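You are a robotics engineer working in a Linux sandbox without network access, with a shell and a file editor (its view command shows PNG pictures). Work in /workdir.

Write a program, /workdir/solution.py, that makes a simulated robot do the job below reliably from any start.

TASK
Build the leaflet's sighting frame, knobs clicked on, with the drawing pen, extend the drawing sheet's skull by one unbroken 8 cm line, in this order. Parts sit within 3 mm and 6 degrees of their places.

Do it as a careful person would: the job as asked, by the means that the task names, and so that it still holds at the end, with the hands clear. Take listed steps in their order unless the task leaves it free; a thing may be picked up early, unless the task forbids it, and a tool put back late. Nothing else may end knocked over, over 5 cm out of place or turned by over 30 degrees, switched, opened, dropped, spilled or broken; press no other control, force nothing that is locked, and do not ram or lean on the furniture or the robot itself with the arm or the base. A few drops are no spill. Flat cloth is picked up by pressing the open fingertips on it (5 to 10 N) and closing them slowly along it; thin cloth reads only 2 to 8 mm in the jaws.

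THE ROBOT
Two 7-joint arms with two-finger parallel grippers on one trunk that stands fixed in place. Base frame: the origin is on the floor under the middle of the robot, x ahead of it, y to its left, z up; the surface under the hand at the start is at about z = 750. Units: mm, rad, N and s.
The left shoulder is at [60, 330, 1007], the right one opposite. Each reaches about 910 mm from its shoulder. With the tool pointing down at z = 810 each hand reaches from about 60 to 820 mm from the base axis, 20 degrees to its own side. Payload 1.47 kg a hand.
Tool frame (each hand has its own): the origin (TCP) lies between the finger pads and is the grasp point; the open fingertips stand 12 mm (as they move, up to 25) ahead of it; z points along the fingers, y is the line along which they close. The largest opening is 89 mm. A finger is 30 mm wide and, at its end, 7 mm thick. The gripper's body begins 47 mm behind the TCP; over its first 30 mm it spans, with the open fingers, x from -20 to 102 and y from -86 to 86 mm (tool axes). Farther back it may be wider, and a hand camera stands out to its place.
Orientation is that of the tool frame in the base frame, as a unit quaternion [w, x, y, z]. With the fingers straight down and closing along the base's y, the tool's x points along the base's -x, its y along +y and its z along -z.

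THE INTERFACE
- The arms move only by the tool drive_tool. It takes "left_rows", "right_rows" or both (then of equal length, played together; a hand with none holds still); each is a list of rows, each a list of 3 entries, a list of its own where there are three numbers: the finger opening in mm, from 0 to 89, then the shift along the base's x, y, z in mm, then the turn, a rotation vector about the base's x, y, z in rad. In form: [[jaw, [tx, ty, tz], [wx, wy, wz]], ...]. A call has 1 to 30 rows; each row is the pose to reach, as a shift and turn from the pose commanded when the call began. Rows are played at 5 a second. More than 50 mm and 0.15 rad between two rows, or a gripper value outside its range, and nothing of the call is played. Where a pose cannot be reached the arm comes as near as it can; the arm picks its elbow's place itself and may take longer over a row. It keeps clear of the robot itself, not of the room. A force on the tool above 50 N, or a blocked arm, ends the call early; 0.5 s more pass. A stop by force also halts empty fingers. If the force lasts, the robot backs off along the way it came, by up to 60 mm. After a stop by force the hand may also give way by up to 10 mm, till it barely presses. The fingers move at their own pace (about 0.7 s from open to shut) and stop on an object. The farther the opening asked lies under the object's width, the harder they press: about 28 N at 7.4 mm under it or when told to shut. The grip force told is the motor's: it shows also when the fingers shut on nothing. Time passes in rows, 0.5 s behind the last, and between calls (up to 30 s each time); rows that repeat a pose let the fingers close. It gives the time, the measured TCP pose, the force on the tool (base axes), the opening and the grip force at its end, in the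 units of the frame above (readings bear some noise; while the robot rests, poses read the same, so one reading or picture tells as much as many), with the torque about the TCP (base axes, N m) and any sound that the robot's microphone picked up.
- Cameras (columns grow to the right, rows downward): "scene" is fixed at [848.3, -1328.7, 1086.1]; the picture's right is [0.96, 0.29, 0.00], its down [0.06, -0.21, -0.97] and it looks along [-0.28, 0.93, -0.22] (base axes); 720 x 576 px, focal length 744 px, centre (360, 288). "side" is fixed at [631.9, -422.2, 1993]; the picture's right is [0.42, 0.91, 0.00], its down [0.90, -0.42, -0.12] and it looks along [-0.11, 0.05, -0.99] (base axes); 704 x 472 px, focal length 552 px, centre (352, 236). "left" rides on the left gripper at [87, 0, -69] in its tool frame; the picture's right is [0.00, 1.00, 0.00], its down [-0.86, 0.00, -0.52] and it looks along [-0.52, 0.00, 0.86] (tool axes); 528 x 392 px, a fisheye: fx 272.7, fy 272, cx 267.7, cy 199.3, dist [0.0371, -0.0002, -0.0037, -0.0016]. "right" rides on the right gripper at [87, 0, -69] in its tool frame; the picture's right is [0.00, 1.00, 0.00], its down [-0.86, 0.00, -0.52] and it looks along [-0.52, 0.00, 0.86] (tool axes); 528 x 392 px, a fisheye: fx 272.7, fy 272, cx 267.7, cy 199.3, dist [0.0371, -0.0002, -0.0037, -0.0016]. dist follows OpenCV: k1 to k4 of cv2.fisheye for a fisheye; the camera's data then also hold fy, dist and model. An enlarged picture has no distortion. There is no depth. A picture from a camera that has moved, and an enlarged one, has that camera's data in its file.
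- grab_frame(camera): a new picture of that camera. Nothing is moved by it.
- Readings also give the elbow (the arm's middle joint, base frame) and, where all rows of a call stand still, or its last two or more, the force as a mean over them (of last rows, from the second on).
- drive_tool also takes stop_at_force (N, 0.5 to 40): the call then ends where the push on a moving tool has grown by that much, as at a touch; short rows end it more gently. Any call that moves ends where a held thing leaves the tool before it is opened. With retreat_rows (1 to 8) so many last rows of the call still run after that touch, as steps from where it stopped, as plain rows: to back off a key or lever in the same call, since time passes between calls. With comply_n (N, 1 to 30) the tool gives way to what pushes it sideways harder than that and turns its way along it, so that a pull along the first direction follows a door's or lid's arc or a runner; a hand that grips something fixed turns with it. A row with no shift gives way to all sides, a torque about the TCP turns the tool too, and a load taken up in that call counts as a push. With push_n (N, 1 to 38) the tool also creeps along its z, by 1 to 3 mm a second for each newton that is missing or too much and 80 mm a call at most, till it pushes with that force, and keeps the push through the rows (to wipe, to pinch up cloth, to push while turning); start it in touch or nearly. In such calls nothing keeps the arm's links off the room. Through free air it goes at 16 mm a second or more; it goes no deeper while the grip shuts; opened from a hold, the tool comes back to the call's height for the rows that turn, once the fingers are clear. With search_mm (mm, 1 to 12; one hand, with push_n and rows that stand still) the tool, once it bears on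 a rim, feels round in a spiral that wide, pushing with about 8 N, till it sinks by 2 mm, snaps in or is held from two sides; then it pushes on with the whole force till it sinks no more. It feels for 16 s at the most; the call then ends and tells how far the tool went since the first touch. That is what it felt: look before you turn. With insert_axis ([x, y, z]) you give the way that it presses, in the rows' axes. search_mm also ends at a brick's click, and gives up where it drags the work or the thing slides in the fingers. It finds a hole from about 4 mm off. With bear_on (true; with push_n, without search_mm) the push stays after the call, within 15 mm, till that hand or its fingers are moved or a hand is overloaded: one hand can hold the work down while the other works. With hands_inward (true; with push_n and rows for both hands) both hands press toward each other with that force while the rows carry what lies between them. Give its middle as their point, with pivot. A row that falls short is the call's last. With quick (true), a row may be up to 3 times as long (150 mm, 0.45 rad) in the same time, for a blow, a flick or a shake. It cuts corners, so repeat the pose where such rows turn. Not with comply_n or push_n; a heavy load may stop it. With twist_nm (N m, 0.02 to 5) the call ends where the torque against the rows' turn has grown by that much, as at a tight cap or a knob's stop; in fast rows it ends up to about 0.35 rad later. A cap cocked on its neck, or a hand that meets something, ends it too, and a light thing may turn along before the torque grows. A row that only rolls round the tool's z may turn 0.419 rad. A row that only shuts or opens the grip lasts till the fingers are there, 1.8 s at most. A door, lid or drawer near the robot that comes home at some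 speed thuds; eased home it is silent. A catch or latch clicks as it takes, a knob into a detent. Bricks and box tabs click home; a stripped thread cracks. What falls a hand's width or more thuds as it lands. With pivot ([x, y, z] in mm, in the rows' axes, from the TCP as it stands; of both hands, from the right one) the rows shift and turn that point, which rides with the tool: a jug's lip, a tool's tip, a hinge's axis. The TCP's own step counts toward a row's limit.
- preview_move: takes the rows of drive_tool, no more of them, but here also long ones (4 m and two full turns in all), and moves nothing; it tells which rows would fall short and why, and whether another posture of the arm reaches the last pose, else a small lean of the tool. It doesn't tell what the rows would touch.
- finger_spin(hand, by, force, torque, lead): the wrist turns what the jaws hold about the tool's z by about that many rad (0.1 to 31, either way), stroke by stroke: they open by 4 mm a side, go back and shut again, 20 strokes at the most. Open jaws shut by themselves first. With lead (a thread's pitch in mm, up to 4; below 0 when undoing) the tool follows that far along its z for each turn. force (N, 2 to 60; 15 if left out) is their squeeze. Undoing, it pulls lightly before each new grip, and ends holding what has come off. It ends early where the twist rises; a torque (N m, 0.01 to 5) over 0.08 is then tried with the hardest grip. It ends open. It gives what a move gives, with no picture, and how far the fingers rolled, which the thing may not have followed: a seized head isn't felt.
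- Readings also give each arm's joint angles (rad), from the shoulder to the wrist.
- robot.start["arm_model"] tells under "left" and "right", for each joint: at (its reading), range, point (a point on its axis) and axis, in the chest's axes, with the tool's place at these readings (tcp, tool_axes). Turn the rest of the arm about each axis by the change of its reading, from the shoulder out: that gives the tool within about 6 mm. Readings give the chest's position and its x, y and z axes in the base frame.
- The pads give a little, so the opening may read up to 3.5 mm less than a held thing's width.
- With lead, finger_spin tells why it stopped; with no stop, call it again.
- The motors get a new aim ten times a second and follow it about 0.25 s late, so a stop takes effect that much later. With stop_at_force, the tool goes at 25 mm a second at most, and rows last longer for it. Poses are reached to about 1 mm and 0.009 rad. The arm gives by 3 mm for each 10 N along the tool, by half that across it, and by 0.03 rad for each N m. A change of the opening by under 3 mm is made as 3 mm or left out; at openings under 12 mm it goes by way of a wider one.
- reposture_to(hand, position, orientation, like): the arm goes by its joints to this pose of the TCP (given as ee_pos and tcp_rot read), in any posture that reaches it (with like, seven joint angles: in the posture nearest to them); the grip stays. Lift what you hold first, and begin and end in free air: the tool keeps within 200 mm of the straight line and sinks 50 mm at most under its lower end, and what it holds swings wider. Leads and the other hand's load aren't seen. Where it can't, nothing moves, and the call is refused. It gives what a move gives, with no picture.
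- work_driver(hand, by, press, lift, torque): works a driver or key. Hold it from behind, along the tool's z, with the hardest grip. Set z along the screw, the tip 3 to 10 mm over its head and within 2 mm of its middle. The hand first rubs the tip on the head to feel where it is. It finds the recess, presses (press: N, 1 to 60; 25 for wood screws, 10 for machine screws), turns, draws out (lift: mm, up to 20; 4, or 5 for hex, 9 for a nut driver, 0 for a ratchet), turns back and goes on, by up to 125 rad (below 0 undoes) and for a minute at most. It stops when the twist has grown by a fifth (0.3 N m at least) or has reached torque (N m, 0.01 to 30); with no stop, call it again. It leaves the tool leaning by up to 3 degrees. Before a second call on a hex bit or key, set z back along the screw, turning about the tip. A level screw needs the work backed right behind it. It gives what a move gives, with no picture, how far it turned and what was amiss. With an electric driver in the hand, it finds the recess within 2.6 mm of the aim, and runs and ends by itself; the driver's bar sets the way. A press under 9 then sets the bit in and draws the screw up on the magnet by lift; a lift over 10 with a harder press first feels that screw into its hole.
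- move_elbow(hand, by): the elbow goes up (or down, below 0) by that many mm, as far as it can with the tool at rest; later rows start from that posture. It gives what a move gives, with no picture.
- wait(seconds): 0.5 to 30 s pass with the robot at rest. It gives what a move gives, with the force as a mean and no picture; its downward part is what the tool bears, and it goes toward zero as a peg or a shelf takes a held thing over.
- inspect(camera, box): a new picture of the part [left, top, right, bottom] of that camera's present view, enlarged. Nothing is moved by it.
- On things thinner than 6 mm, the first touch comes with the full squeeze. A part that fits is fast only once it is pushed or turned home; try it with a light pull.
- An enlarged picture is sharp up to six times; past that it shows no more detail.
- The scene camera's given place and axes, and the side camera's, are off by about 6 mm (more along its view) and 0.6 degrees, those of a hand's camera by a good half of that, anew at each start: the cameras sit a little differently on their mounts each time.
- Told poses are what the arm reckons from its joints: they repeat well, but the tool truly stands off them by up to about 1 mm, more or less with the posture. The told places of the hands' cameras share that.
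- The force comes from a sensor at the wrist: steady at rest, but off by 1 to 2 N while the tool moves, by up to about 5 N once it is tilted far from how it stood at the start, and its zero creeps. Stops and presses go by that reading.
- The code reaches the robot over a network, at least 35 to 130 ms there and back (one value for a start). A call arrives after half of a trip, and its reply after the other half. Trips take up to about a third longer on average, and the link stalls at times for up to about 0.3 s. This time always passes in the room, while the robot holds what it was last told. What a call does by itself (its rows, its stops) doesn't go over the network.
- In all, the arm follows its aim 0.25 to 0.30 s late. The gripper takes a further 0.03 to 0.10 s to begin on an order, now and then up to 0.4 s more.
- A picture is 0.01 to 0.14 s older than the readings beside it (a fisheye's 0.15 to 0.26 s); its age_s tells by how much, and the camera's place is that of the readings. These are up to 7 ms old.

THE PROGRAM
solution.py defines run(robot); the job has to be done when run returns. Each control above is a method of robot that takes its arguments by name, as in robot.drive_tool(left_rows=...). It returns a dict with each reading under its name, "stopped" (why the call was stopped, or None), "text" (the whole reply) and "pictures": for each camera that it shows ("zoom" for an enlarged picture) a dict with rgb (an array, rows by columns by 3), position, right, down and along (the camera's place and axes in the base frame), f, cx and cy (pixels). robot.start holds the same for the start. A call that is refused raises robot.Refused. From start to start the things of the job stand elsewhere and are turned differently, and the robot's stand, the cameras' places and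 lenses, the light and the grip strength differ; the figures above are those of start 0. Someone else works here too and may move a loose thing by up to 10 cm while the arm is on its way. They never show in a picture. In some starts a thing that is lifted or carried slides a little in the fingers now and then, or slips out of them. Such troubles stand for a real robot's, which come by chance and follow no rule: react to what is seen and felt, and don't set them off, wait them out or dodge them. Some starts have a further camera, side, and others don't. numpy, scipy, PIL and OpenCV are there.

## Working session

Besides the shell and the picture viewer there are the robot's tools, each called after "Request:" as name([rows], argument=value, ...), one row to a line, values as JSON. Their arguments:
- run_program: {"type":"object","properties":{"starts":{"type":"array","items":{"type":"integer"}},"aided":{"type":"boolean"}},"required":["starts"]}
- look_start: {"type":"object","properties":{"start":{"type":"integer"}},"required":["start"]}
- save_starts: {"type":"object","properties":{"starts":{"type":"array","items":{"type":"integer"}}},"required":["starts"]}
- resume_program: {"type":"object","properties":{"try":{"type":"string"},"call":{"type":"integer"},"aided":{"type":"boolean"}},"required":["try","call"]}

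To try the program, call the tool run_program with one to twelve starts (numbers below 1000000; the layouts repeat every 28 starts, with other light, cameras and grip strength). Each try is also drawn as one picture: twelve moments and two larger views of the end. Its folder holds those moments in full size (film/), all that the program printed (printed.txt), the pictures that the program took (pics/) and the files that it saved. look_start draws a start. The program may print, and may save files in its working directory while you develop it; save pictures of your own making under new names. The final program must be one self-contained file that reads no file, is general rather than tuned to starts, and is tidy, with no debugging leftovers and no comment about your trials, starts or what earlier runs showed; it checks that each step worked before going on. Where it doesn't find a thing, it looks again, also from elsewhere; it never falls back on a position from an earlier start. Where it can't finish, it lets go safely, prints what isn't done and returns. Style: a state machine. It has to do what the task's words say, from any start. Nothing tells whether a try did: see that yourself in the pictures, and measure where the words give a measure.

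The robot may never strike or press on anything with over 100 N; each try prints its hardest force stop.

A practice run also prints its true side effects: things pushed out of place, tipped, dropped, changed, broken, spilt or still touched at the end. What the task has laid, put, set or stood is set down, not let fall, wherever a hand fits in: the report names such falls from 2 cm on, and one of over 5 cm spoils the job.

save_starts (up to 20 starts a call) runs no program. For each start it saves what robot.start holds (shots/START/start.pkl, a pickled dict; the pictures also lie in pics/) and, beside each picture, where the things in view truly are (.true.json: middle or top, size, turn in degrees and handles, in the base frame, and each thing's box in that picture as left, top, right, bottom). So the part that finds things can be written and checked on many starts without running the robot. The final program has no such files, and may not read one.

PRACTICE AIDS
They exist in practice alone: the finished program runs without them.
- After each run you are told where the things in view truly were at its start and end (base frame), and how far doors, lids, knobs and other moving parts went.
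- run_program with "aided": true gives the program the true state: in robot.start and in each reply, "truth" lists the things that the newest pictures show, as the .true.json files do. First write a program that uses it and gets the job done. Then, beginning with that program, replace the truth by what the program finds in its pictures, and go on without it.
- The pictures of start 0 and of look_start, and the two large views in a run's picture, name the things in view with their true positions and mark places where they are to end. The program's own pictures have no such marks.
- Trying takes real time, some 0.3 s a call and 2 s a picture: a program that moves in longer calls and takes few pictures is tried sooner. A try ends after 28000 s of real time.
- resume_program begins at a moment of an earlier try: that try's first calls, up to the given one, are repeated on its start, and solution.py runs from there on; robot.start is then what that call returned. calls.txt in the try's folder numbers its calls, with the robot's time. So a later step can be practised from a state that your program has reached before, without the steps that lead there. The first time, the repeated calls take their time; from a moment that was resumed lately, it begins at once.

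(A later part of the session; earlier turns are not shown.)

Request:
run_program(starts=[81,74,84,85,86,87,88,89,90,91,92,93], aided=true)

```text
start 81: the program ran to its end; ended at 661 s after 425 calls; force stops 0; side effects: none; picture: runs/046_start81/film.png
truly, at the start (base frame, mm): frame base middle [407.0, -253.0, 761.0], turned -80.0 degrees; grooved post middle [444.0, 31.0, 836.0], turned -98.0 degrees; grooved post middle [434.0, -43.0, 836.0], turned -98.0 degrees; bottom rail middle [330.0, 193.0, 778.0], turned -98.0 degrees; grid pane middle [462.0, 170.0, 806.0], turned -98.0 degrees; top rail middle [393.0, 174.0, 780.0], turned -98.0 degrees; sight rod middle [378.0, 25.0, 790.0], turned -98.0 degrees; sight sleeve middle [369.0, -39.0, 788.0], turned -98.0 degrees; peep sight middle [295.0, 87.0, 792.0], turned -98.0 degrees; post knob middle [302.0, 25.0, 778.0], turned -98.0 degrees; post knob middle [265.0, -144.0, 760.0], turned 6.0 degrees; drawing pen middle [697.0, -25.0, 756.0], turned -173.0 degrees; drawing sheet middle [700.0, -154.0, 750.0], its own corners [[552.0, 51.0, 750.0], [550.0, -360.0, 758.0], [848.0, -360.0, 754.0], [848.0, 60.0, 754.0]], 100% lying open; frame board middle [372.0, 96.0, 764.0], turned -98.0 degrees; graphite pencil middle [666.0, -423.0, 754.0], turned -2.0 degrees
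truly, at the end (base frame, mm): frame base middle [407.0, -253.0, 761.0], turned -80.0 degrees; grooved post middle [468.0, -323.0, 836.0], turned -80.0 degrees; grooved post middle [440.0, -166.0, 836.0], turned 101.0 degrees; bottom rail middle [454.0, -244.0, 782.0], turned -80.0 degrees; grid pane middle [454.0, -244.0, 844.0], turned -80.0 degrees; top rail middle [455.0, -245.0, 902.0], turned -80.0 degrees; sight rod middle [356.0, -262.0, 790.0], turned -13.0 degrees; sight sleeve middle [356.0, -262.0, 792.0], turned -102.0 degrees; peep sight middle [356.0, -262.0, 836.0], turned -80.0 degrees; post knob middle [440.0, -166.0, 917.0], turned -125.0 degrees; post knob middle [468.0, -323.0, 917.0], turned -50.0 degrees; drawing pen middle [699.0, -23.0, 756.0], turned -174.0 degrees; drawing sheet middle [700.0, -154.0, 750.0], its own corners [[554.0, 52.0, 750.0], [549.0, -359.0, 758.0], [847.0, -362.0, 754.0], [850.0, 58.0, 754.0]], 100% lying open; frame leaflet middle [359.0, -624.0, 883.0], turned -88.0 degrees
SUMMARY seated 11 calls 425 MB 296 events ['67:the post has slid in the jaws']

start 74: the program ran to its end; ended at 689 s after 439 calls; force stops 0; side effects: none; picture: runs/046_start74/film.png
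truly, at the start (base frame, mm): frame base middle [429.0, -227.0, 761.0], turned -175.0 degrees; grooved post middle [442.0, 77.0, 836.0], turned -102.0 degrees; grooved post middle [427.0, 3.0, 836.0], turned -102.0 degrees; bottom rail middle [339.0, 246.0, 778.0], turned -102.0 degrees; grid pane middle [469.0, 214.0, 806.0], turned -102.0 degrees; top rail middle [401.0, 223.0, 780.0], turned -102.0 degrees; sight rod middle [375.0, 75.0, 790.0], turned -102.0 degrees; sight sleeve middle [298.0, -196.0, 770.0], turned 174.0 degrees; peep sight middle [297.0, 142.0, 792.0], turned -102.0 degrees; post knob middle [300.0, 81.0, 778.0], turned -102.0 degrees; post knob middle [288.0, 22.0, 778.0], turned -102.0 degrees; drawing pen middle [695.0, 49.0, 756.0], turned -179.0 degrees; drawing sheet middle [700.0, -104.0, 750.0], its own corners [[552.0, 101.0, 750.0], [550.0, -309.0, 758.0], [848.0, -310.0, 754.0], [848.0, 110.0, 754.0]], 100% lying open; frame board middle [375.0, 147.0, 764.0], turned -102.0 degrees; pen cap middle [694.0, 108.0, 758.0], turned -179.0 degrees; graphite pencil middle [666.0, -373.0, 754.0], turned -2.0 degrees
truly, at the end (base frame, mm): frame base middle [429.0, -227.0, 761.0], turned -175.0 degrees; grooved post middle [353.0, -281.0, 836.0], turned 5.0 degrees; grooved post middle [513.0, -268.0, 836.0], turned -175.0 degrees; bottom rail middle [432.0, -275.0, 782.0], turned -175.0 degrees; grid pane middle [432.0, -275.0, 844.0], turned -175.0 degrees; top rail middle [433.0, -275.0, 902.0], turned -175.0 degrees; sight rod middle [425.0, -175.0, 790.0], turned -107.0 degrees; sight sleeve middle [425.0, -175.0, 792.0], turned 179.0 degrees; peep sight middle [425.0, -175.0, 836.0], turned -176.0 degrees; post knob middle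 [513.0, -268.0, 917.0], turned -175.0 degrees; post knob middle [353.0, -281.0, 917.0], turned -175.0 degrees; drawing pen middle [693.0, 50.0, 756.0], turned -178.0 degrees; drawing sheet middle [701.0, -103.0, 750.0], its own corners [[542.0, 92.0, 750.0], [564.0, -318.0, 758.0], [862.0, -300.0, 754.0], [836.0, 119.0, 754.0]], 100% lying open; frame leaflet middle [364.0, -570.0, 883.0], turned -92.0 degrees
SUMMARY seated 11 calls 439 MB 294 events []

start 84: the program ran to its end; ended at 1036 s after 594 calls; force stops 0; side effects: none; picture: runs/046_start84/film.png
truly, at the start (base frame, mm): frame base middle [391.0, -287.0, 761.0], turned 0.0 degrees; grooved post middle [463.0, 27.0, 836.0], turned -79.0 degrees; grooved post middle [477.0, -47.0, 836.0], turned -79.0 degrees; bottom rail middle [304.0, 144.0, 778.0], turned -79.0 degrees; grid pane middle [436.0, 164.0, 806.0], turned -79.0 degrees; top rail middle [370.0, 146.0, 780.0], turned -79.0 degrees; sight rod middle [402.0, 0.0, 790.0], turned -79.0 degrees; sight sleeve middle [464.0, -183.0, 770.0], turned -40.0 degrees; peep sight middle [305.0, 32.0, 792.0], turned -79.0 degrees; post knob middle [330.0, -24.0, 778.0], turned -79.0 degrees; post knob middle [341.0, -83.0, 778.0], turned -79.0 degrees; drawing pen middle [697.0, -75.0, 756.0], turned -173.0 degrees; drawing sheet middle [700.0, -204.0, 750.0], its own corners [[552.0, 1.0, 750.0], [550.0, -410.0, 758.0], [848.0, -410.0, 754.0], [848.0, 10.0, 754.0]], 100% lying open; frame board middle [375.0, 66.0, 764.0], turned -79.0 degrees; brown wrapping paper middle [674.0, 253.0, 752.0], its own corners [[553.0, 365.0, 750.0], [608.0, 141.0, 752.0], [800.0, 129.0, 753.0], [740.0, 434.0, 756.0]], 100% lying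 open; pen cap middle [690.0, -16.0, 758.0], turned -173.0 degrees
truly, at the end (base frame, mm): frame base middle [391.0, -287.0, 761.0], turned 0.0 degrees; grooved post middle [471.0, -238.0, 836.0], turned 0.0 degrees; grooved post middle [310.0, -239.0, 836.0], turned 0.0 degrees; bottom rail middle [391.0, -238.0, 782.0], turned -180.0 degrees; grid pane middle [390.0, -238.0, 844.0], turned 0.0 degrees; top rail middle [391.0, -238.0, 902.0], turned -179.0 degrees; sight rod middle [391.0, -339.0, 790.0], turned -150.0 degrees; sight sleeve middle [392.0, -339.0, 792.0], turned -153.0 degrees; peep sight middle [392.0, -339.0, 836.0], turned 0.0 degrees; post knob middle [310.0, -239.0, 917.0], turned 0.0 degrees; post knob middle [471.0, -238.0, 917.0], turned -90.0 degrees; drawing pen middle [697.0, -75.0, 756.0], turned -174.0 degrees; drawing sheet middle [700.0, -204.0, 750.0], its own corners [[557.0, 4.0, 750.0], [545.0, -406.0, 758.0], [843.0, -414.0, 754.0], [853.0, 6.0, 754.0]], 100% lying open; frame leaflet middle [362.0, -680.0, 883.0], turned -92.0 degrees
SUMMARY seated 11 calls 594 MB 311 events ['44:the post has slid in the jaws', '171:the grid pane has slid in the jaws', '315:the sight rod slipped out of the fingers', '493:the pen cannot be seen from the side']

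start 85: the program ran to its end; ended at 642 s after 398 calls; force stops 0; side effects: none; picture: runs/046_start85/film.png
truly, at the start (base frame, mm): frame base middle [399.0, -132.0, 761.0], turned -180.0 degrees; grooved post middle [479.0, 118.0, 836.0], turned -92.0 degrees; grooved post middle [476.0, 43.0, 836.0], turned -92.0 degrees; bottom rail middle [350.0, 268.0, 778.0], turned -92.0 degrees; grid pane middle [483.0, 258.0, 806.0], turned -92.0 degrees; top rail middle [415.0, 255.0, 780.0], turned -92.0 degrees; sight rod middle [414.0, 105.0, 790.0], turned -92.0 degrees; sight sleeve middle [411.0, 40.0, 788.0], turned -92.0 degrees; peep sight middle [326.0, 159.0, 792.0], turned -92.0 degrees; post knob middle [338.0, 98.0, 778.0], turned -92.0 degrees; post knob middle [230.0, -38.0, 760.0], turned -105.0 degrees; drawing pen middle [697.0, 75.0, 756.0], turned -173.0 degrees; drawing sheet middle [700.0, -54.0, 750.0], its own corners [[552.0, 151.0, 750.0], [550.0, -260.0, 758.0], [848.0, -260.0, 754.0], [848.0, 160.0, 754.0]], 100% lying open; frame board middle [402.0, 176.0, 764.0], turned -92.0 degrees; brown wrapping paper middle [674.0, 403.0, 752.0], its own corners [[553.0, 515.0, 750.0], [608.0, 291.0, 752.0], [800.0, 279.0, 753.0], [740.0, 584.0, 756.0]], 100% lying open; pen cap middle [690.0, 134.0, 758.0], turned -173.0 degrees
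truly, at the end (base frame, mm): frame base middle [400.0, -132.0, 761.0], turned -180.0 degrees; grooved post middle [319.0, -181.0, 836.0], turned -179.0 degrees; grooved post middle [480.0, -180.0, 836.0], turned 0.0 degrees; bottom rail middle [400.0, -180.0, 782.0], turned -180.0 degrees; grid pane middle [399.0, -180.0, 844.0], turned -180.0 degrees; top rail middle [399.0, -180.0, 902.0], turned -180.0 degrees; sight rod middle [399.0, -80.0, 790.0], turned 0.0 degrees; sight sleeve middle [399.0, -80.0, 792.0], turned -90.0 degrees; peep sight middle [399.0, -80.0, 836.0], turned -180.0 degrees; post knob middle [480.0, -180.0, 917.0], turned 135.0 degrees; post knob middle [319.0, -181.0, 917.0], turned -106.0 degrees; drawing pen middle [697.0, 75.0, 756.0], turned -173.0 degrees; drawing sheet middle [701.0, -53.0, 750.0], its own corners [[557.0, 153.0, 750.0], [549.0, -257.0, 758.0], [848.0, -261.0, 754.0], [852.0, 159.0, 754.0]], 100% lying open; frame leaflet middle [350.0, -520.0, 883.0], turned -94.0 degrees
SUMMARY seated 11 calls 398 MB 294 events []

start 86: the program ran to its end; ended at 905 s after 501 calls; force stops 0; side effects: none; picture: runs/046_start86/film.png
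truly, at the start (base frame, mm): frame base middle [448.0, -197.0, 761.0], turned 3.0 degrees; grooved post middle [480.0, 87.0, 836.0], turned -96.0 degrees; grooved post middle [472.0, 12.0, 836.0], turned -96.0 degrees; bottom rail middle [359.0, 244.0, 778.0], turned -96.0 degrees; grid pane middle [491.0, 226.0, 806.0], turned -96.0 degrees; top rail middle [423.0, 228.0, 780.0], turned -96.0 degrees; sight rod middle [413.0, 78.0, 790.0], turned -96.0 degrees; sight sleeve middle [407.0, 13.0, 788.0], turned -96.0 degrees; peep sight middle [329.0, 137.0, 792.0], turned -96.0 degrees; post knob middle [338.0, 76.0, 778.0], turned -96.0 degrees; post knob middle [314.0, -154.0, 760.0], turned 81.0 degrees; drawing pen middle [747.0, -25.0, 756.0], turned -173.0 degrees; drawing sheet middle [750.0, -154.0, 750.0], its own corners [[602.0, 51.0, 750.0], [600.0, -360.0, 758.0], [898.0, -360.0, 754.0], [898.0, 60.0, 754.0]], 100% lying open; frame board middle [405.0, 149.0, 764.0], turned -96.0 degrees; frame leaflet middle [418.0, -531.0, 883.0], turned -87.0 degrees; pen cap middle [740.0, 34.0, 758.0], turned -173.0 degrees
truly, at the end (base frame, mm): frame base middle [449.0, -197.0, 761.0], turned 3.0 degrees; grooved post middle [526.0, -145.0, 836.0], turned -177.0 degrees; grooved post middle [366.0, -153.0, 836.0], turned 3.0 degrees; bottom rail middle [447.0, -149.0, 782.0], turned -177.0 degrees; grid pane middle [446.0, -149.0, 844.0], turned -177.0 degrees; top rail middle [447.0, -149.0, 902.0], turned -177.0 degrees; sight sleeve middle [451.0, -249.0, 792.0], turned 161.0 degrees; peep sight middle [451.0, -249.0, 836.0], turned -177.0 degrees; post knob middle [366.0, -153.0, 917.0], turned 138.0 degrees; post knob middle [526.0, -145.0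, 917.0], turned 84.0 degrees; drawing pen middle [748.0, -23.0, 756.0], turned -174.0 degrees; drawing sheet middle [749.0, -154.0, 750.0], its own corners [[600.0, 50.0, 750.0], [600.0, -361.0, 758.0], [899.0, -360.0, 754.0], [896.0, 60.0, 754.0]], 100% lying open; frame leaflet middle [399.0, -540.0, 883.0], turned -83.0 degrees
SUMMARY seated 11 calls 501 MB 296 events ['256:the sight rod slipped out of the fingers', '350:the peep sight slipped out of the fingers']

start 87: the program ran to its end; ended at 713 s after 409 calls; force stops 0; side effects: none; picture: runs/046_start87/film.png
truly, at the start (base frame, mm): frame base middle [401.0, -321.0, 761.0], turned 0.0 degrees; grooved post middle [478.0, 28.0, 836.0], turned -90.0 degrees; grooved post middle [478.0, -47.0, 836.0], turned -90.0 degrees; bottom rail middle [343.0, 173.0, 778.0], turned -90.0 degrees; grid pane middle [476.0, 168.0, 806.0], turned -90.0 degrees; top rail middle [408.0, 163.0, 780.0], turned -90.0 degrees; sight rod middle [413.0, 13.0, 790.0], turned -90.0 degrees; sight sleeve middle [413.0, -52.0, 788.0], turned -90.0 degrees; peep sight middle [323.0, 63.0, 792.0], turned -90.0 degrees; post knob middle [338.0, 3.0, 778.0], turned -90.0 degrees; post knob middle [346.0, -236.0, 760.0], turned 3.0 degrees; drawing pen middle [697.0, -75.0, 756.0], turned -173.0 degrees; drawing sheet middle [700.0, -204.0, 750.0], its own corners [[552.0, 1.0, 750.0], [550.0, -410.0, 758.0], [848.0, -410.0, 754.0], [848.0, 10.0, 754.0]], 100% lying open; frame board middle [398.0, 83.0, 764.0], turned -90.0 degrees; graphite pencil middle [666.0, -473.0, 754.0], turned -2.0 degrees; frame leaflet middle [362.0, -658.0, 883.0], turned -83.0 degrees
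truly, at the end (base frame, mm): frame base middle [401.0, -321.0, 761.0], turned 0.0 degrees; grooved post middle [481.0, -272.0, 836.0], turned -180.0 degrees; grooved post middle [321.0, -273.0, 836.0], turned 0.0 degrees; bottom rail middle [401.0, -273.0, 782.0], turned -180.0 degrees; grid pane middle [401.0, -272.0, 844.0], turned 0.0 degrees; top rail middle [402.0, -272.0, 902.0], turned -180.0 degrees; sight rod middle [401.0, -372.0, 790.0], turned -178.0 degrees; sight sleeve middle [402.0, -372.0, 792.0], turned -67.0 degrees; peep sight middle [401.0, -372.0, 836.0], turned -179.0 degrees; post knob middle [321.0, -273.0, 917.0], turned 136.0 degrees; post knob middle [481.0, -272.0, 918.0], turned 3.0 degrees; drawing pen middle [697.0, -75.0, 756.0], turned -173.0 degrees; drawing sheet middle [700.0, -204.0, 750.0], its own corners [[552.0, 1.0, 750.0], [550.0, -410.0, 758.0], [848.0, -410.0, 754.0], [848.0, 10.0, 754.0]], 100% lying open; frame leaflet middle [362.0, -658.0, 883.0], turned -83.0 degrees; graphite pencil middle [666.0, -473.0, 754.0], turned -2.0 degrees; dip pen middle [665.0, -527.0, 754.0], turned 95.0 degrees
SUMMARY seated 10 calls 409 MB 294 events ['339:there is no free way for the right arm', '344:there is no free way for the right arm', '349:there is no free way for the right arm', '354:there is no free way for the right arm', '359:there is no free way for the right arm', '364:there is no free way for the right arm', '369:there is no free way for the right arm', '374:there is no free way for the right arm', '379:there is no free way for the right arm', '384:there is no free way for the right arm', '389:there is no free way for the right arm', '394:there is no free way for the right arm', '399:there is no free way for the right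 arm', '409:there is no free way for the right arm']

start 88: the program ran to its end; ended at 782 s after 467 calls; force stops 0; side effects: none; picture: runs/046_start88/film.png
truly, at the start (base frame, mm): frame base middle [384.0, -175.0, 761.0], turned -104.0 degrees; grooved post middle [451.0, 130.0, 836.0], turned -94.0 degrees; grooved post middle [445.0, 55.0, 836.0], turned -94.0 degrees; bottom rail middle [327.0, 285.0, 778.0], turned -94.0 degrees; grid pane middle [459.0, 270.0, 806.0], turned -94.0 degrees; top rail middle [391.0, 270.0, 780.0], turned -94.0 degrees; sight rod middle [385.0, 120.0, 790.0], turned -94.0 degrees; sight sleeve middle [380.0, 55.0, 788.0], turned -94.0 degrees; peep sight middle [299.0, 176.0, 792.0], turned -94.0 degrees; post knob middle [309.0, 116.0, 778.0], turned -94.0 degrees; post knob middle [305.0, 56.0, 778.0], turned -94.0 degrees; drawing pen middle [697.0, 25.0, 756.0], turned -173.0 degrees; drawing sheet middle [700.0, -104.0, 750.0], its own corners [[552.0, 101.0, 750.0], [550.0, -310.0, 758.0], [848.0, -310.0, 754.0], [848.0, 110.0, 754.0]], 100% lying open; frame board middle [375.0, 191.0, 764.0], turned -94.0 degrees; pen cap middle [690.0, 84.0, 758.0], turned -173.0 degrees; graphite pencil middle [666.0, -373.0, 754.0], turned -2.0 degrees
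truly, at the end (base frame, mm): frame base middle [384.0, -175.0, 761.0], turned -104.0 degrees; grooved post middle [412.0, -264.0, 836.0], turned 76.0 degrees; grooved post middle [450.0, -108.0, 836.0], turned 76.0 degrees; bottom rail middle [431.0, -186.0, 782.0], turned -104.0 degrees; grid pane middle [431.0, -185.0, 844.0], turned 76.0 degrees; top rail middle [431.0, -186.0, 902.0], turned -104.0 degrees; sight rod middle [334.0, -162.0, 790.0], turned -20.0 degrees; sight sleeve middle [334.0, -161.0, 792.0], turned -104.0 degrees; peep sight middle [334.0, -161.0, 836.0], turned -104.0 degrees; post knob middle [450.0, -108.0, 917.0], turned -104.0 degrees; post knob middle [412.0, -264.0, 917.0], turned -21.0 degrees; drawing pen middle [696.0, 26.0, 756.0], turned -173.0 degrees; drawing sheet middle [698.0, -105.0, 750.0], its own corners [[545.0, 96.0, 750.0], [555.0, -315.0, 758.0], [853.0, -307.0, 754.0], [840.0, 113.0, 754.0]], 100% lying open; frame leaflet middle [371.0, -518.0, 883.0], turned -91.0 degrees
SUMMARY seated 11 calls 467 MB 295 events ['97:the post is out of reach']

start 89: the program ran to its end; ended at 682 s after 425 calls; force stops 0; side effects: none; picture: runs/046_start89/film.png
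truly, at the start (base frame, mm): frame base middle [313.0, -270.0, 761.0], turned -87.0 degrees; grooved post middle [442.0, 28.0, 836.0], turned -95.0 degrees; grooved post middle [436.0, -47.0, 836.0], turned -95.0 degrees; bottom rail middle [320.0, 184.0, 778.0], turned -95.0 degrees; grid pane middle [452.0, 167.0, 806.0], turned -95.0 degrees; top rail middle [384.0, 168.0, 780.0], turned -95.0 degrees; sight rod middle [376.0, 18.0, 790.0], turned -95.0 degrees; sight sleeve middle [434.0, -265.0, 770.0], turned 81.0 degrees; peep sight middle [291.0, 76.0, 792.0], turned -95.0 degrees; post knob middle [301.0, 15.0, 778.0], turned -95.0 degrees; post knob middle [289.0, -145.0, 760.0], turned -179.0 degrees; drawing pen middle [697.0, -25.0, 756.0], turned -173.0 degrees; drawing sheet middle [700.0, -154.0, 750.0], its own corners [[552.0, 51.0, 750.0], [550.0, -360.0, 758.0], [848.0, -360.0, 754.0], [848.0, 60.0, 754.0]], 100% lying open; frame board middle [367.0, 89.0, 764.0], turned -95.0 degrees; pen cap middle [690.0, 34.0, 758.0], turned -173.0 degrees; graphite pencil middle [666.0, -423.0, 754.0], turned -2.0 degrees
truly, at the end (base frame, mm): frame base middle [313.0, -270.0, 761.0], turned -87.0 degrees; grooved post middle [366.0, -347.0, 836.0], turned -87.0 degrees; grooved post middle [357.0, -187.0, 836.0], turned 93.0 degrees; bottom rail middle [361.0, -267.0, 782.0], turned -87.0 degrees; grid pane middle [361.0, -267.0, 844.0], turned -87.0 degrees; top rail middle [361.0, -268.0, 902.0], turned -87.0 degrees; sight rod middle [261.0, -273.0, 790.0], turned -41.0 degrees; sight sleeve middle [261.0, -273.0, 792.0], turned 107.0 degrees; peep sight middle [261.0, -273.0, 836.0], turned 93.0 degrees; post knob middle [357.0, -187.0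, 917.0], turned -131.0 degrees; post knob middle [366.0, -347.0, 917.0], turned 163.0 degrees; drawing pen middle [696.0, -24.0, 756.0], turned -175.0 degrees; drawing sheet middle [702.0, -154.0, 750.0], its own corners [[562.0, 56.0, 750.0], [544.0, -354.0, 758.0], [843.0, -366.0, 754.0], [858.0, 53.0, 754.0]], 100% lying open; frame leaflet middle [352.0, -631.0, 883.0], turned -95.0 degrees
SUMMARY seated 11 calls 425 MB 300 events ['299:the peep sight has slid in the jaws']

start 90: the program ran to its end; ended at 4340 s after 1504 calls; force stops 0; side effects: none; picture: runs/046_start90/film.png
truly, at the start (base frame, mm): frame base middle [429.0, -284.0, 761.0], turned -23.0 degrees; grooved post middle [505.0, -5.0, 836.0], turned -97.0 degrees; grooved post middle [496.0, -80.0, 836.0], turned -97.0 degrees; bottom rail middle [389.0, 155.0, 778.0], turned -97.0 degrees; grid pane middle [521.0, 134.0, 806.0], turned -97.0 degrees; top rail middle [453.0, 137.0, 780.0], turned -97.0 degrees; sight rod middle [439.0, -12.0, 790.0], turned -97.0 degrees; sight sleeve middle [282.0, -185.0, 770.0], turned 1.0 degrees; peep sight middle [356.0, 49.0, 792.0], turned -97.0 degrees; post knob middle [363.0, -13.0, 778.0], turned -97.0 degrees; post knob middle [356.0, -72.0, 778.0], turned -97.0 degrees; drawing pen middle [747.0, -74.0, 756.0], turned -173.0 degrees; drawing sheet middle [750.0, -204.0, 750.0], its own corners [[602.0, 1.0, 750.0], [600.0, -409.0, 758.0], [898.0, -410.0, 754.0], [898.0, 10.0, 754.0]], 100% lying open; frame board middle [433.0, 59.0, 764.0], turned -97.0 degrees; pen cap middle [740.0, -16.0, 758.0], turned -173.0 degrees; brown wrapping paper middle [724.0, 253.0, 752.0], its own corners [[603.0, 365.0,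 750.0], [658.0, 141.0, 752.0], [850.0, 129.0, 753.0], [790.0, 434.0, 756.0]], 100% lying open
truly, at the end (base frame, mm): frame base middle [409.0, -314.0, 761.0], turned -16.0 degrees; grooved post middle [502.0, -291.0, 836.0], turned 165.0 degrees; grooved post middle [345.0, -246.0, 836.0], turned 164.0 degrees; bottom rail middle [422.0, -268.0, 782.0], turned -16.0 degrees; grid pane middle [424.0, -269.0, 844.0], turned 164.0 degrees; top rail middle [372.0, -320.0, 777.0], turned -171.0 degrees; sight rod middle [439.0, -12.0, 790.0], turned -97.0 degrees; sight sleeve middle [282.0, -185.0, 770.0], turned 1.0 degrees; peep sight middle [356.0, 49.0, 792.0], turned -97.0 degrees; post knob middle [363.0, -13.0, 778.0], turned -97.0 degrees; post knob middle [355.0, -72.0, 778.0], turned -97.0 degrees; drawing pen middle [747.0, -74.0, 756.0], turned -173.0 degrees; drawing sheet middle [750.0, -204.0, 750.0], its own corners [[602.0, 1.0, 750.0], [600.0, -409.0, 758.0], [898.0, -410.0, 754.0], [898.0, 10.0, 754.0]], 100% lying open; frame leaflet middle [394.0, -626.0, 883.0], turned -89.0 degrees
SUMMARY seated 4 calls 1504 MB 388 events ['83:the fingers missed the bottom rail', '190:the grid pane has slid in the jaws', '259:the top rail has slid in the jaws', '307:the top rail is not in its place', '433:the fingers met something beside the top rail', '519:the fingers met something beside the top rail', "574:CRASH ValueError('setting an array element with a sequence. The requested array has an inhomogeneous shape after 1 d", '655:there is no way to take the top rail', '781:the fingers met something beside the top rail', "847:CRASH ValueError('setting an array element with a sequence. The requested array has an inhomogeneous shape after 1 d", '909:there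 is no way to take the top rail', '1016:the fingers met something beside the top rail', '1117:the fingers met something beside the top rail', '1175:there is no way to take the top rail']

start 91: the program ran to its end; ended at 842 s after 554 calls; force stops 0; side effects: none; picture: runs/046_start91/film.png
truly, at the start (base frame, mm): frame base middle [425.0, -335.0, 761.0], turned -80.0 degrees; grooved post middle [517.0, -51.0, 836.0], turned -97.0 degrees; grooved post middle [508.0, -125.0, 836.0], turned -97.0 degrees; bottom rail middle [400.0, 110.0, 778.0], turned -97.0 degrees; grid pane middle [532.0, 89.0, 806.0], turned -97.0 degrees; top rail middle [463.0, 92.0, 780.0], turned -97.0 degrees; sight rod middle [450.0, -58.0, 790.0], turned -97.0 degrees; sight sleeve middle [442.0, -122.0, 788.0], turned -97.0 degrees; peep sight middle [367.0, 3.0, 792.0], turned -97.0 degrees; post knob middle [375.0, -58.0, 778.0], turned -97.0 degrees; post knob middle [367.0, -118.0, 778.0], turned -97.0 degrees; drawing pen middle [742.0, -125.0, 756.0], turned 180.0 degrees; drawing sheet middle [750.0, -254.0, 750.0], its own corners [[602.0, -49.0, 750.0], [600.0, -460.0, 758.0], [898.0, -460.0, 754.0], [898.0, -40.0, 754.0]], 100% lying open; frame board middle [444.0, 14.0, 764.0], turned -97.0 degrees; brown wrapping paper middle [724.0, 203.0, 752.0], its own corners [[603.0, 315.0, 750.0], [658.0, 91.0, 752.0], [850.0, 79.0, 753.0], [790.0, 384.0, 756.0]], 100% lying open; pen cap middle [742.0, -66.0, 758.0], turned 180.0 degrees
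truly, at the end (base frame, mm): frame base middle [425.0, -335.0, 761.0], turned -80.0 degrees; grooved post middle [486.0, -406.0, 836.0], turned -80.0 degrees; grooved post middle [459.0, -248.0, 836.0], turned 100.0 degrees; bottom rail middle [472.0, -327.0, 782.0], turned -80.0 degrees; grid pane middle [472.0, -327.0, 844.0], turned -80.0 degrees; top rail middle [473.0, -327.0, 902.0], turned -80.0 degrees; sight rod middle [374.0, -344.0, 790.0], turned -170.0 degrees; sight sleeve middle [374.0, -344.0, 792.0], turned -57.0 degrees; peep sight middle [374.0, -344.0, 836.0], turned -80.0 degrees; post knob middle [459.0, -248.0, 917.0], turned -80.0 degrees; post knob middle [486.0, -406.0, 917.0], turned 10.0 degrees; drawing pen middle [741.0, -125.0, 756.0], turned -180.0 degrees; drawing sheet middle [750.0, -259.0, 750.0], its own corners [[682.0, -17.0, 750.0], [539.0, -402.0, 758.0], [820.0, -504.0, 754.0], [963.0, -110.0, 754.0]], 100% lying open; frame leaflet middle [402.0, -683.0, 883.0], turned -93.0 degrees
SUMMARY seated 10 calls 554 MB 294 events []

start 92: the program ran to its end; ended at 1115 s after 598 calls; force stops 0; side effects: none; picture: runs/046_start92/film.png
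truly, at the start (base frame, mm): frame base middle [434.0, -244.0, 761.0], turned -73.0 degrees; grooved post middle [517.0, 49.0, 836.0], turned -86.0 degrees; grooved post middle [523.0, -26.0, 836.0], turned -86.0 degrees; bottom rail middle [372.0, 184.0, 778.0], turned -86.0 degrees; grid pane middle [505.0, 189.0, 806.0], turned -86.0 degrees; top rail middle [437.0, 179.0, 780.0], turned -86.0 degrees; sight rod middle [453.0, 29.0, 790.0], turned -86.0 degrees; sight sleeve middle [304.0, -213.0, 770.0], turned -143.0 degrees; peep sight middle [360.0, 73.0, 792.0], turned -86.0 degrees; post knob middle [379.0, 14.0, 778.0], turned -86.0 degrees; post knob middle [323.0, -159.0, 760.0], turned -103.0 degrees; drawing pen middle [747.0, -25.0, 756.0], turned -173.0 degrees; drawing sheet middle [750.0, -154.0, 750.0], its own corners [[602.0, 51.0, 750.0], [600.0, -360.0, 758.0], [898.0, -360.0, 754.0], [898.0, 60.0, 754.0]], 100% lying open; frame board middle [433.0, 98.0, 764.0], turned -86.0 degrees; graphite pencil middle [716.0, -423.0, 754.0], turned -2.0 degrees; frame leaflet middle [419.0, -643.0, 883.0], turned -96.0 degrees
truly, at the end (base frame, mm): frame base middle [434.0, -244.0, 761.0], turned -73.0 degrees; grooved post middle [504.0, -306.0, 836.0], turned -73.0 degrees; grooved post middle [456.0, -153.0, 836.0], turned 107.0 degrees; bottom rail middle [480.0, -229.0, 782.0], turned -73.0 degrees; grid pane middle [480.0, -230.0, 844.0], turned -73.0 degrees; top rail middle [481.0, -229.0, 902.0], turned 107.0 degrees; sight rod middle [384.0, -259.0, 790.0], turned -134.0 degrees; sight sleeve middle [384.0, -259.0, 792.0], turned 153.0 degrees; peep sight middle [384.0, -259.0, 836.0], turned 107.0 degrees; post knob middle [456.0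, -153.0, 917.0], turned 63.0 degrees; post knob middle [504.0, -306.0, 917.0], turned -108.0 degrees; drawing pen middle [748.0, -24.0, 756.0], turned -174.0 degrees; drawing sheet middle [750.0, -154.0, 750.0], its own corners [[604.0, 52.0, 750.0], [600.0, -359.0, 758.0], [898.0, -361.0, 754.0], [900.0, 59.0, 754.0]], 100% lying open; frame leaflet middle [419.0, -643.0, 883.0], turned -96.0 degrees
SUMMARY seated 11 calls 598 MB 295 events ['68:the post has slid in the jaws', '125:the bottom rail slipped out of the fingers', '195:the bottom rail has slid in the jaws', '269:the grid pane has slid in the jaws']

start 93: the program ran to its end; ended at 911 s after 526 calls; force stops 0; side effects: none; picture: runs/046_start93/film.png
truly, at the start (base frame, mm): frame base middle [356.0, -121.0, 761.0], turned -82.0 degrees; grooved post middle [453.0, 169.0, 836.0], turned -92.0 degrees; grooved post middle [450.0, 95.0, 836.0], turned -92.0 degrees; bottom rail middle [324.0, 320.0, 778.0], turned -92.0 degrees; grid pane middle [457.0, 309.0, 806.0], turned -92.0 degrees; top rail middle [389.0, 307.0, 780.0], turned -92.0 degrees; sight rod middle [387.0, 157.0, 790.0], turned -92.0 degrees; sight sleeve middle [385.0, 92.0, 788.0], turned -92.0 degrees; peep sight middle [300.0, 211.0, 792.0], turned -92.0 degrees; post knob middle [312.0, 150.0, 778.0], turned -92.0 degrees; post knob middle [310.0, 90.0, 778.0], turned -92.0 degrees; drawing pen middle [697.0, 76.0, 756.0], turned -173.0 degrees; drawing sheet middle [700.0, -54.0, 750.0], its own corners [[552.0, 151.0, 750.0], [550.0, -259.0, 758.0], [848.0, -260.0, 754.0], [848.0, 160.0, 754.0]], 100% lying open; frame board middle [375.0, 228.0, 764.0], turned -92.0 degrees; brown wrapping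 paper middle [674.0, 403.0, 752.0], its own corners [[553.0, 515.0, 750.0], [608.0, 291.0, 752.0], [800.0, 279.0, 753.0], [740.0, 584.0, 756.0]], 100% lying open; buff packing paper middle [709.0, 408.0, 752.0], its own corners [[589.0, 574.0, 756.0], [594.0, 261.0, 760.0], [824.0, 254.0, 761.0], [829.0, 574.0, 756.0]], 100% lying open
truly, at the end (base frame, mm): frame base middle [356.0, -121.0, 761.0], turned -82.0 degrees; grooved post middle [415.0, -193.0, 836.0], turned 98.0 degrees; grooved post middle [392.0, -35.0, 836.0], turned -82.0 degrees; bottom rail middle [403.0, -114.0, 782.0], turned 98.0 degrees; grid pane middle [403.0, -114.0, 844.0], turned -82.0 degrees; top rail middle [404.0, -114.0, 902.0], turned -82.0 degrees; sight rod middle [304.0, -129.0, 790.0], turned 8.0 degrees; sight sleeve middle [304.0, -129.0, 792.0], turned -82.0 degrees; peep sight middle [304.0, -128.0, 836.0], turned -82.0 degrees; post knob middle [392.0, -35.0, 917.0], turned -126.0 degrees; post knob middle [415.0, -193.0, 917.0], turned -172.0 degrees; drawing pen middle [697.0, 77.0, 756.0], turned -174.0 degrees; drawing sheet middle [699.0, -53.0, 750.0], its own corners [[558.0, 156.0, 750.0], [543.0, -255.0, 758.0], [841.0, -264.0, 754.0], [854.0, 156.0, 754.0]], 100% lying open; frame leaflet middle [336.0, -484.0, 883.0], turned -89.0 degrees
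SUMMARY seated 11 calls 526 MB 295 events ['87:the fingers missed the bottom rail']
```

```bash
cd /workdir; ls; ls runs | tail -15; wc -l src/*.py
```

```text
dev
m.png
m1.png
old
pics
runs
shots
solution.py
src
start0
tab.py
tab2.py
045_start81
045_start82
045_start83
046_start74
046_start81
046_start84
046_start85
046_start86
046_start87
046_start88
046_start89
046_start90
046_start91
046_start92
046_start93
   105 src/a_geometry.py
   143 src/b_shapes.py
    52 src/b_solids.py
   236 src/c_fit.py
   242 src/d_parts.py
   157 src/e_search.py
   222 src/f_arm.py
   203 src/g_bench.py
   447 src/h_plan.py
   704 src/j_job.py
  2511 total
```

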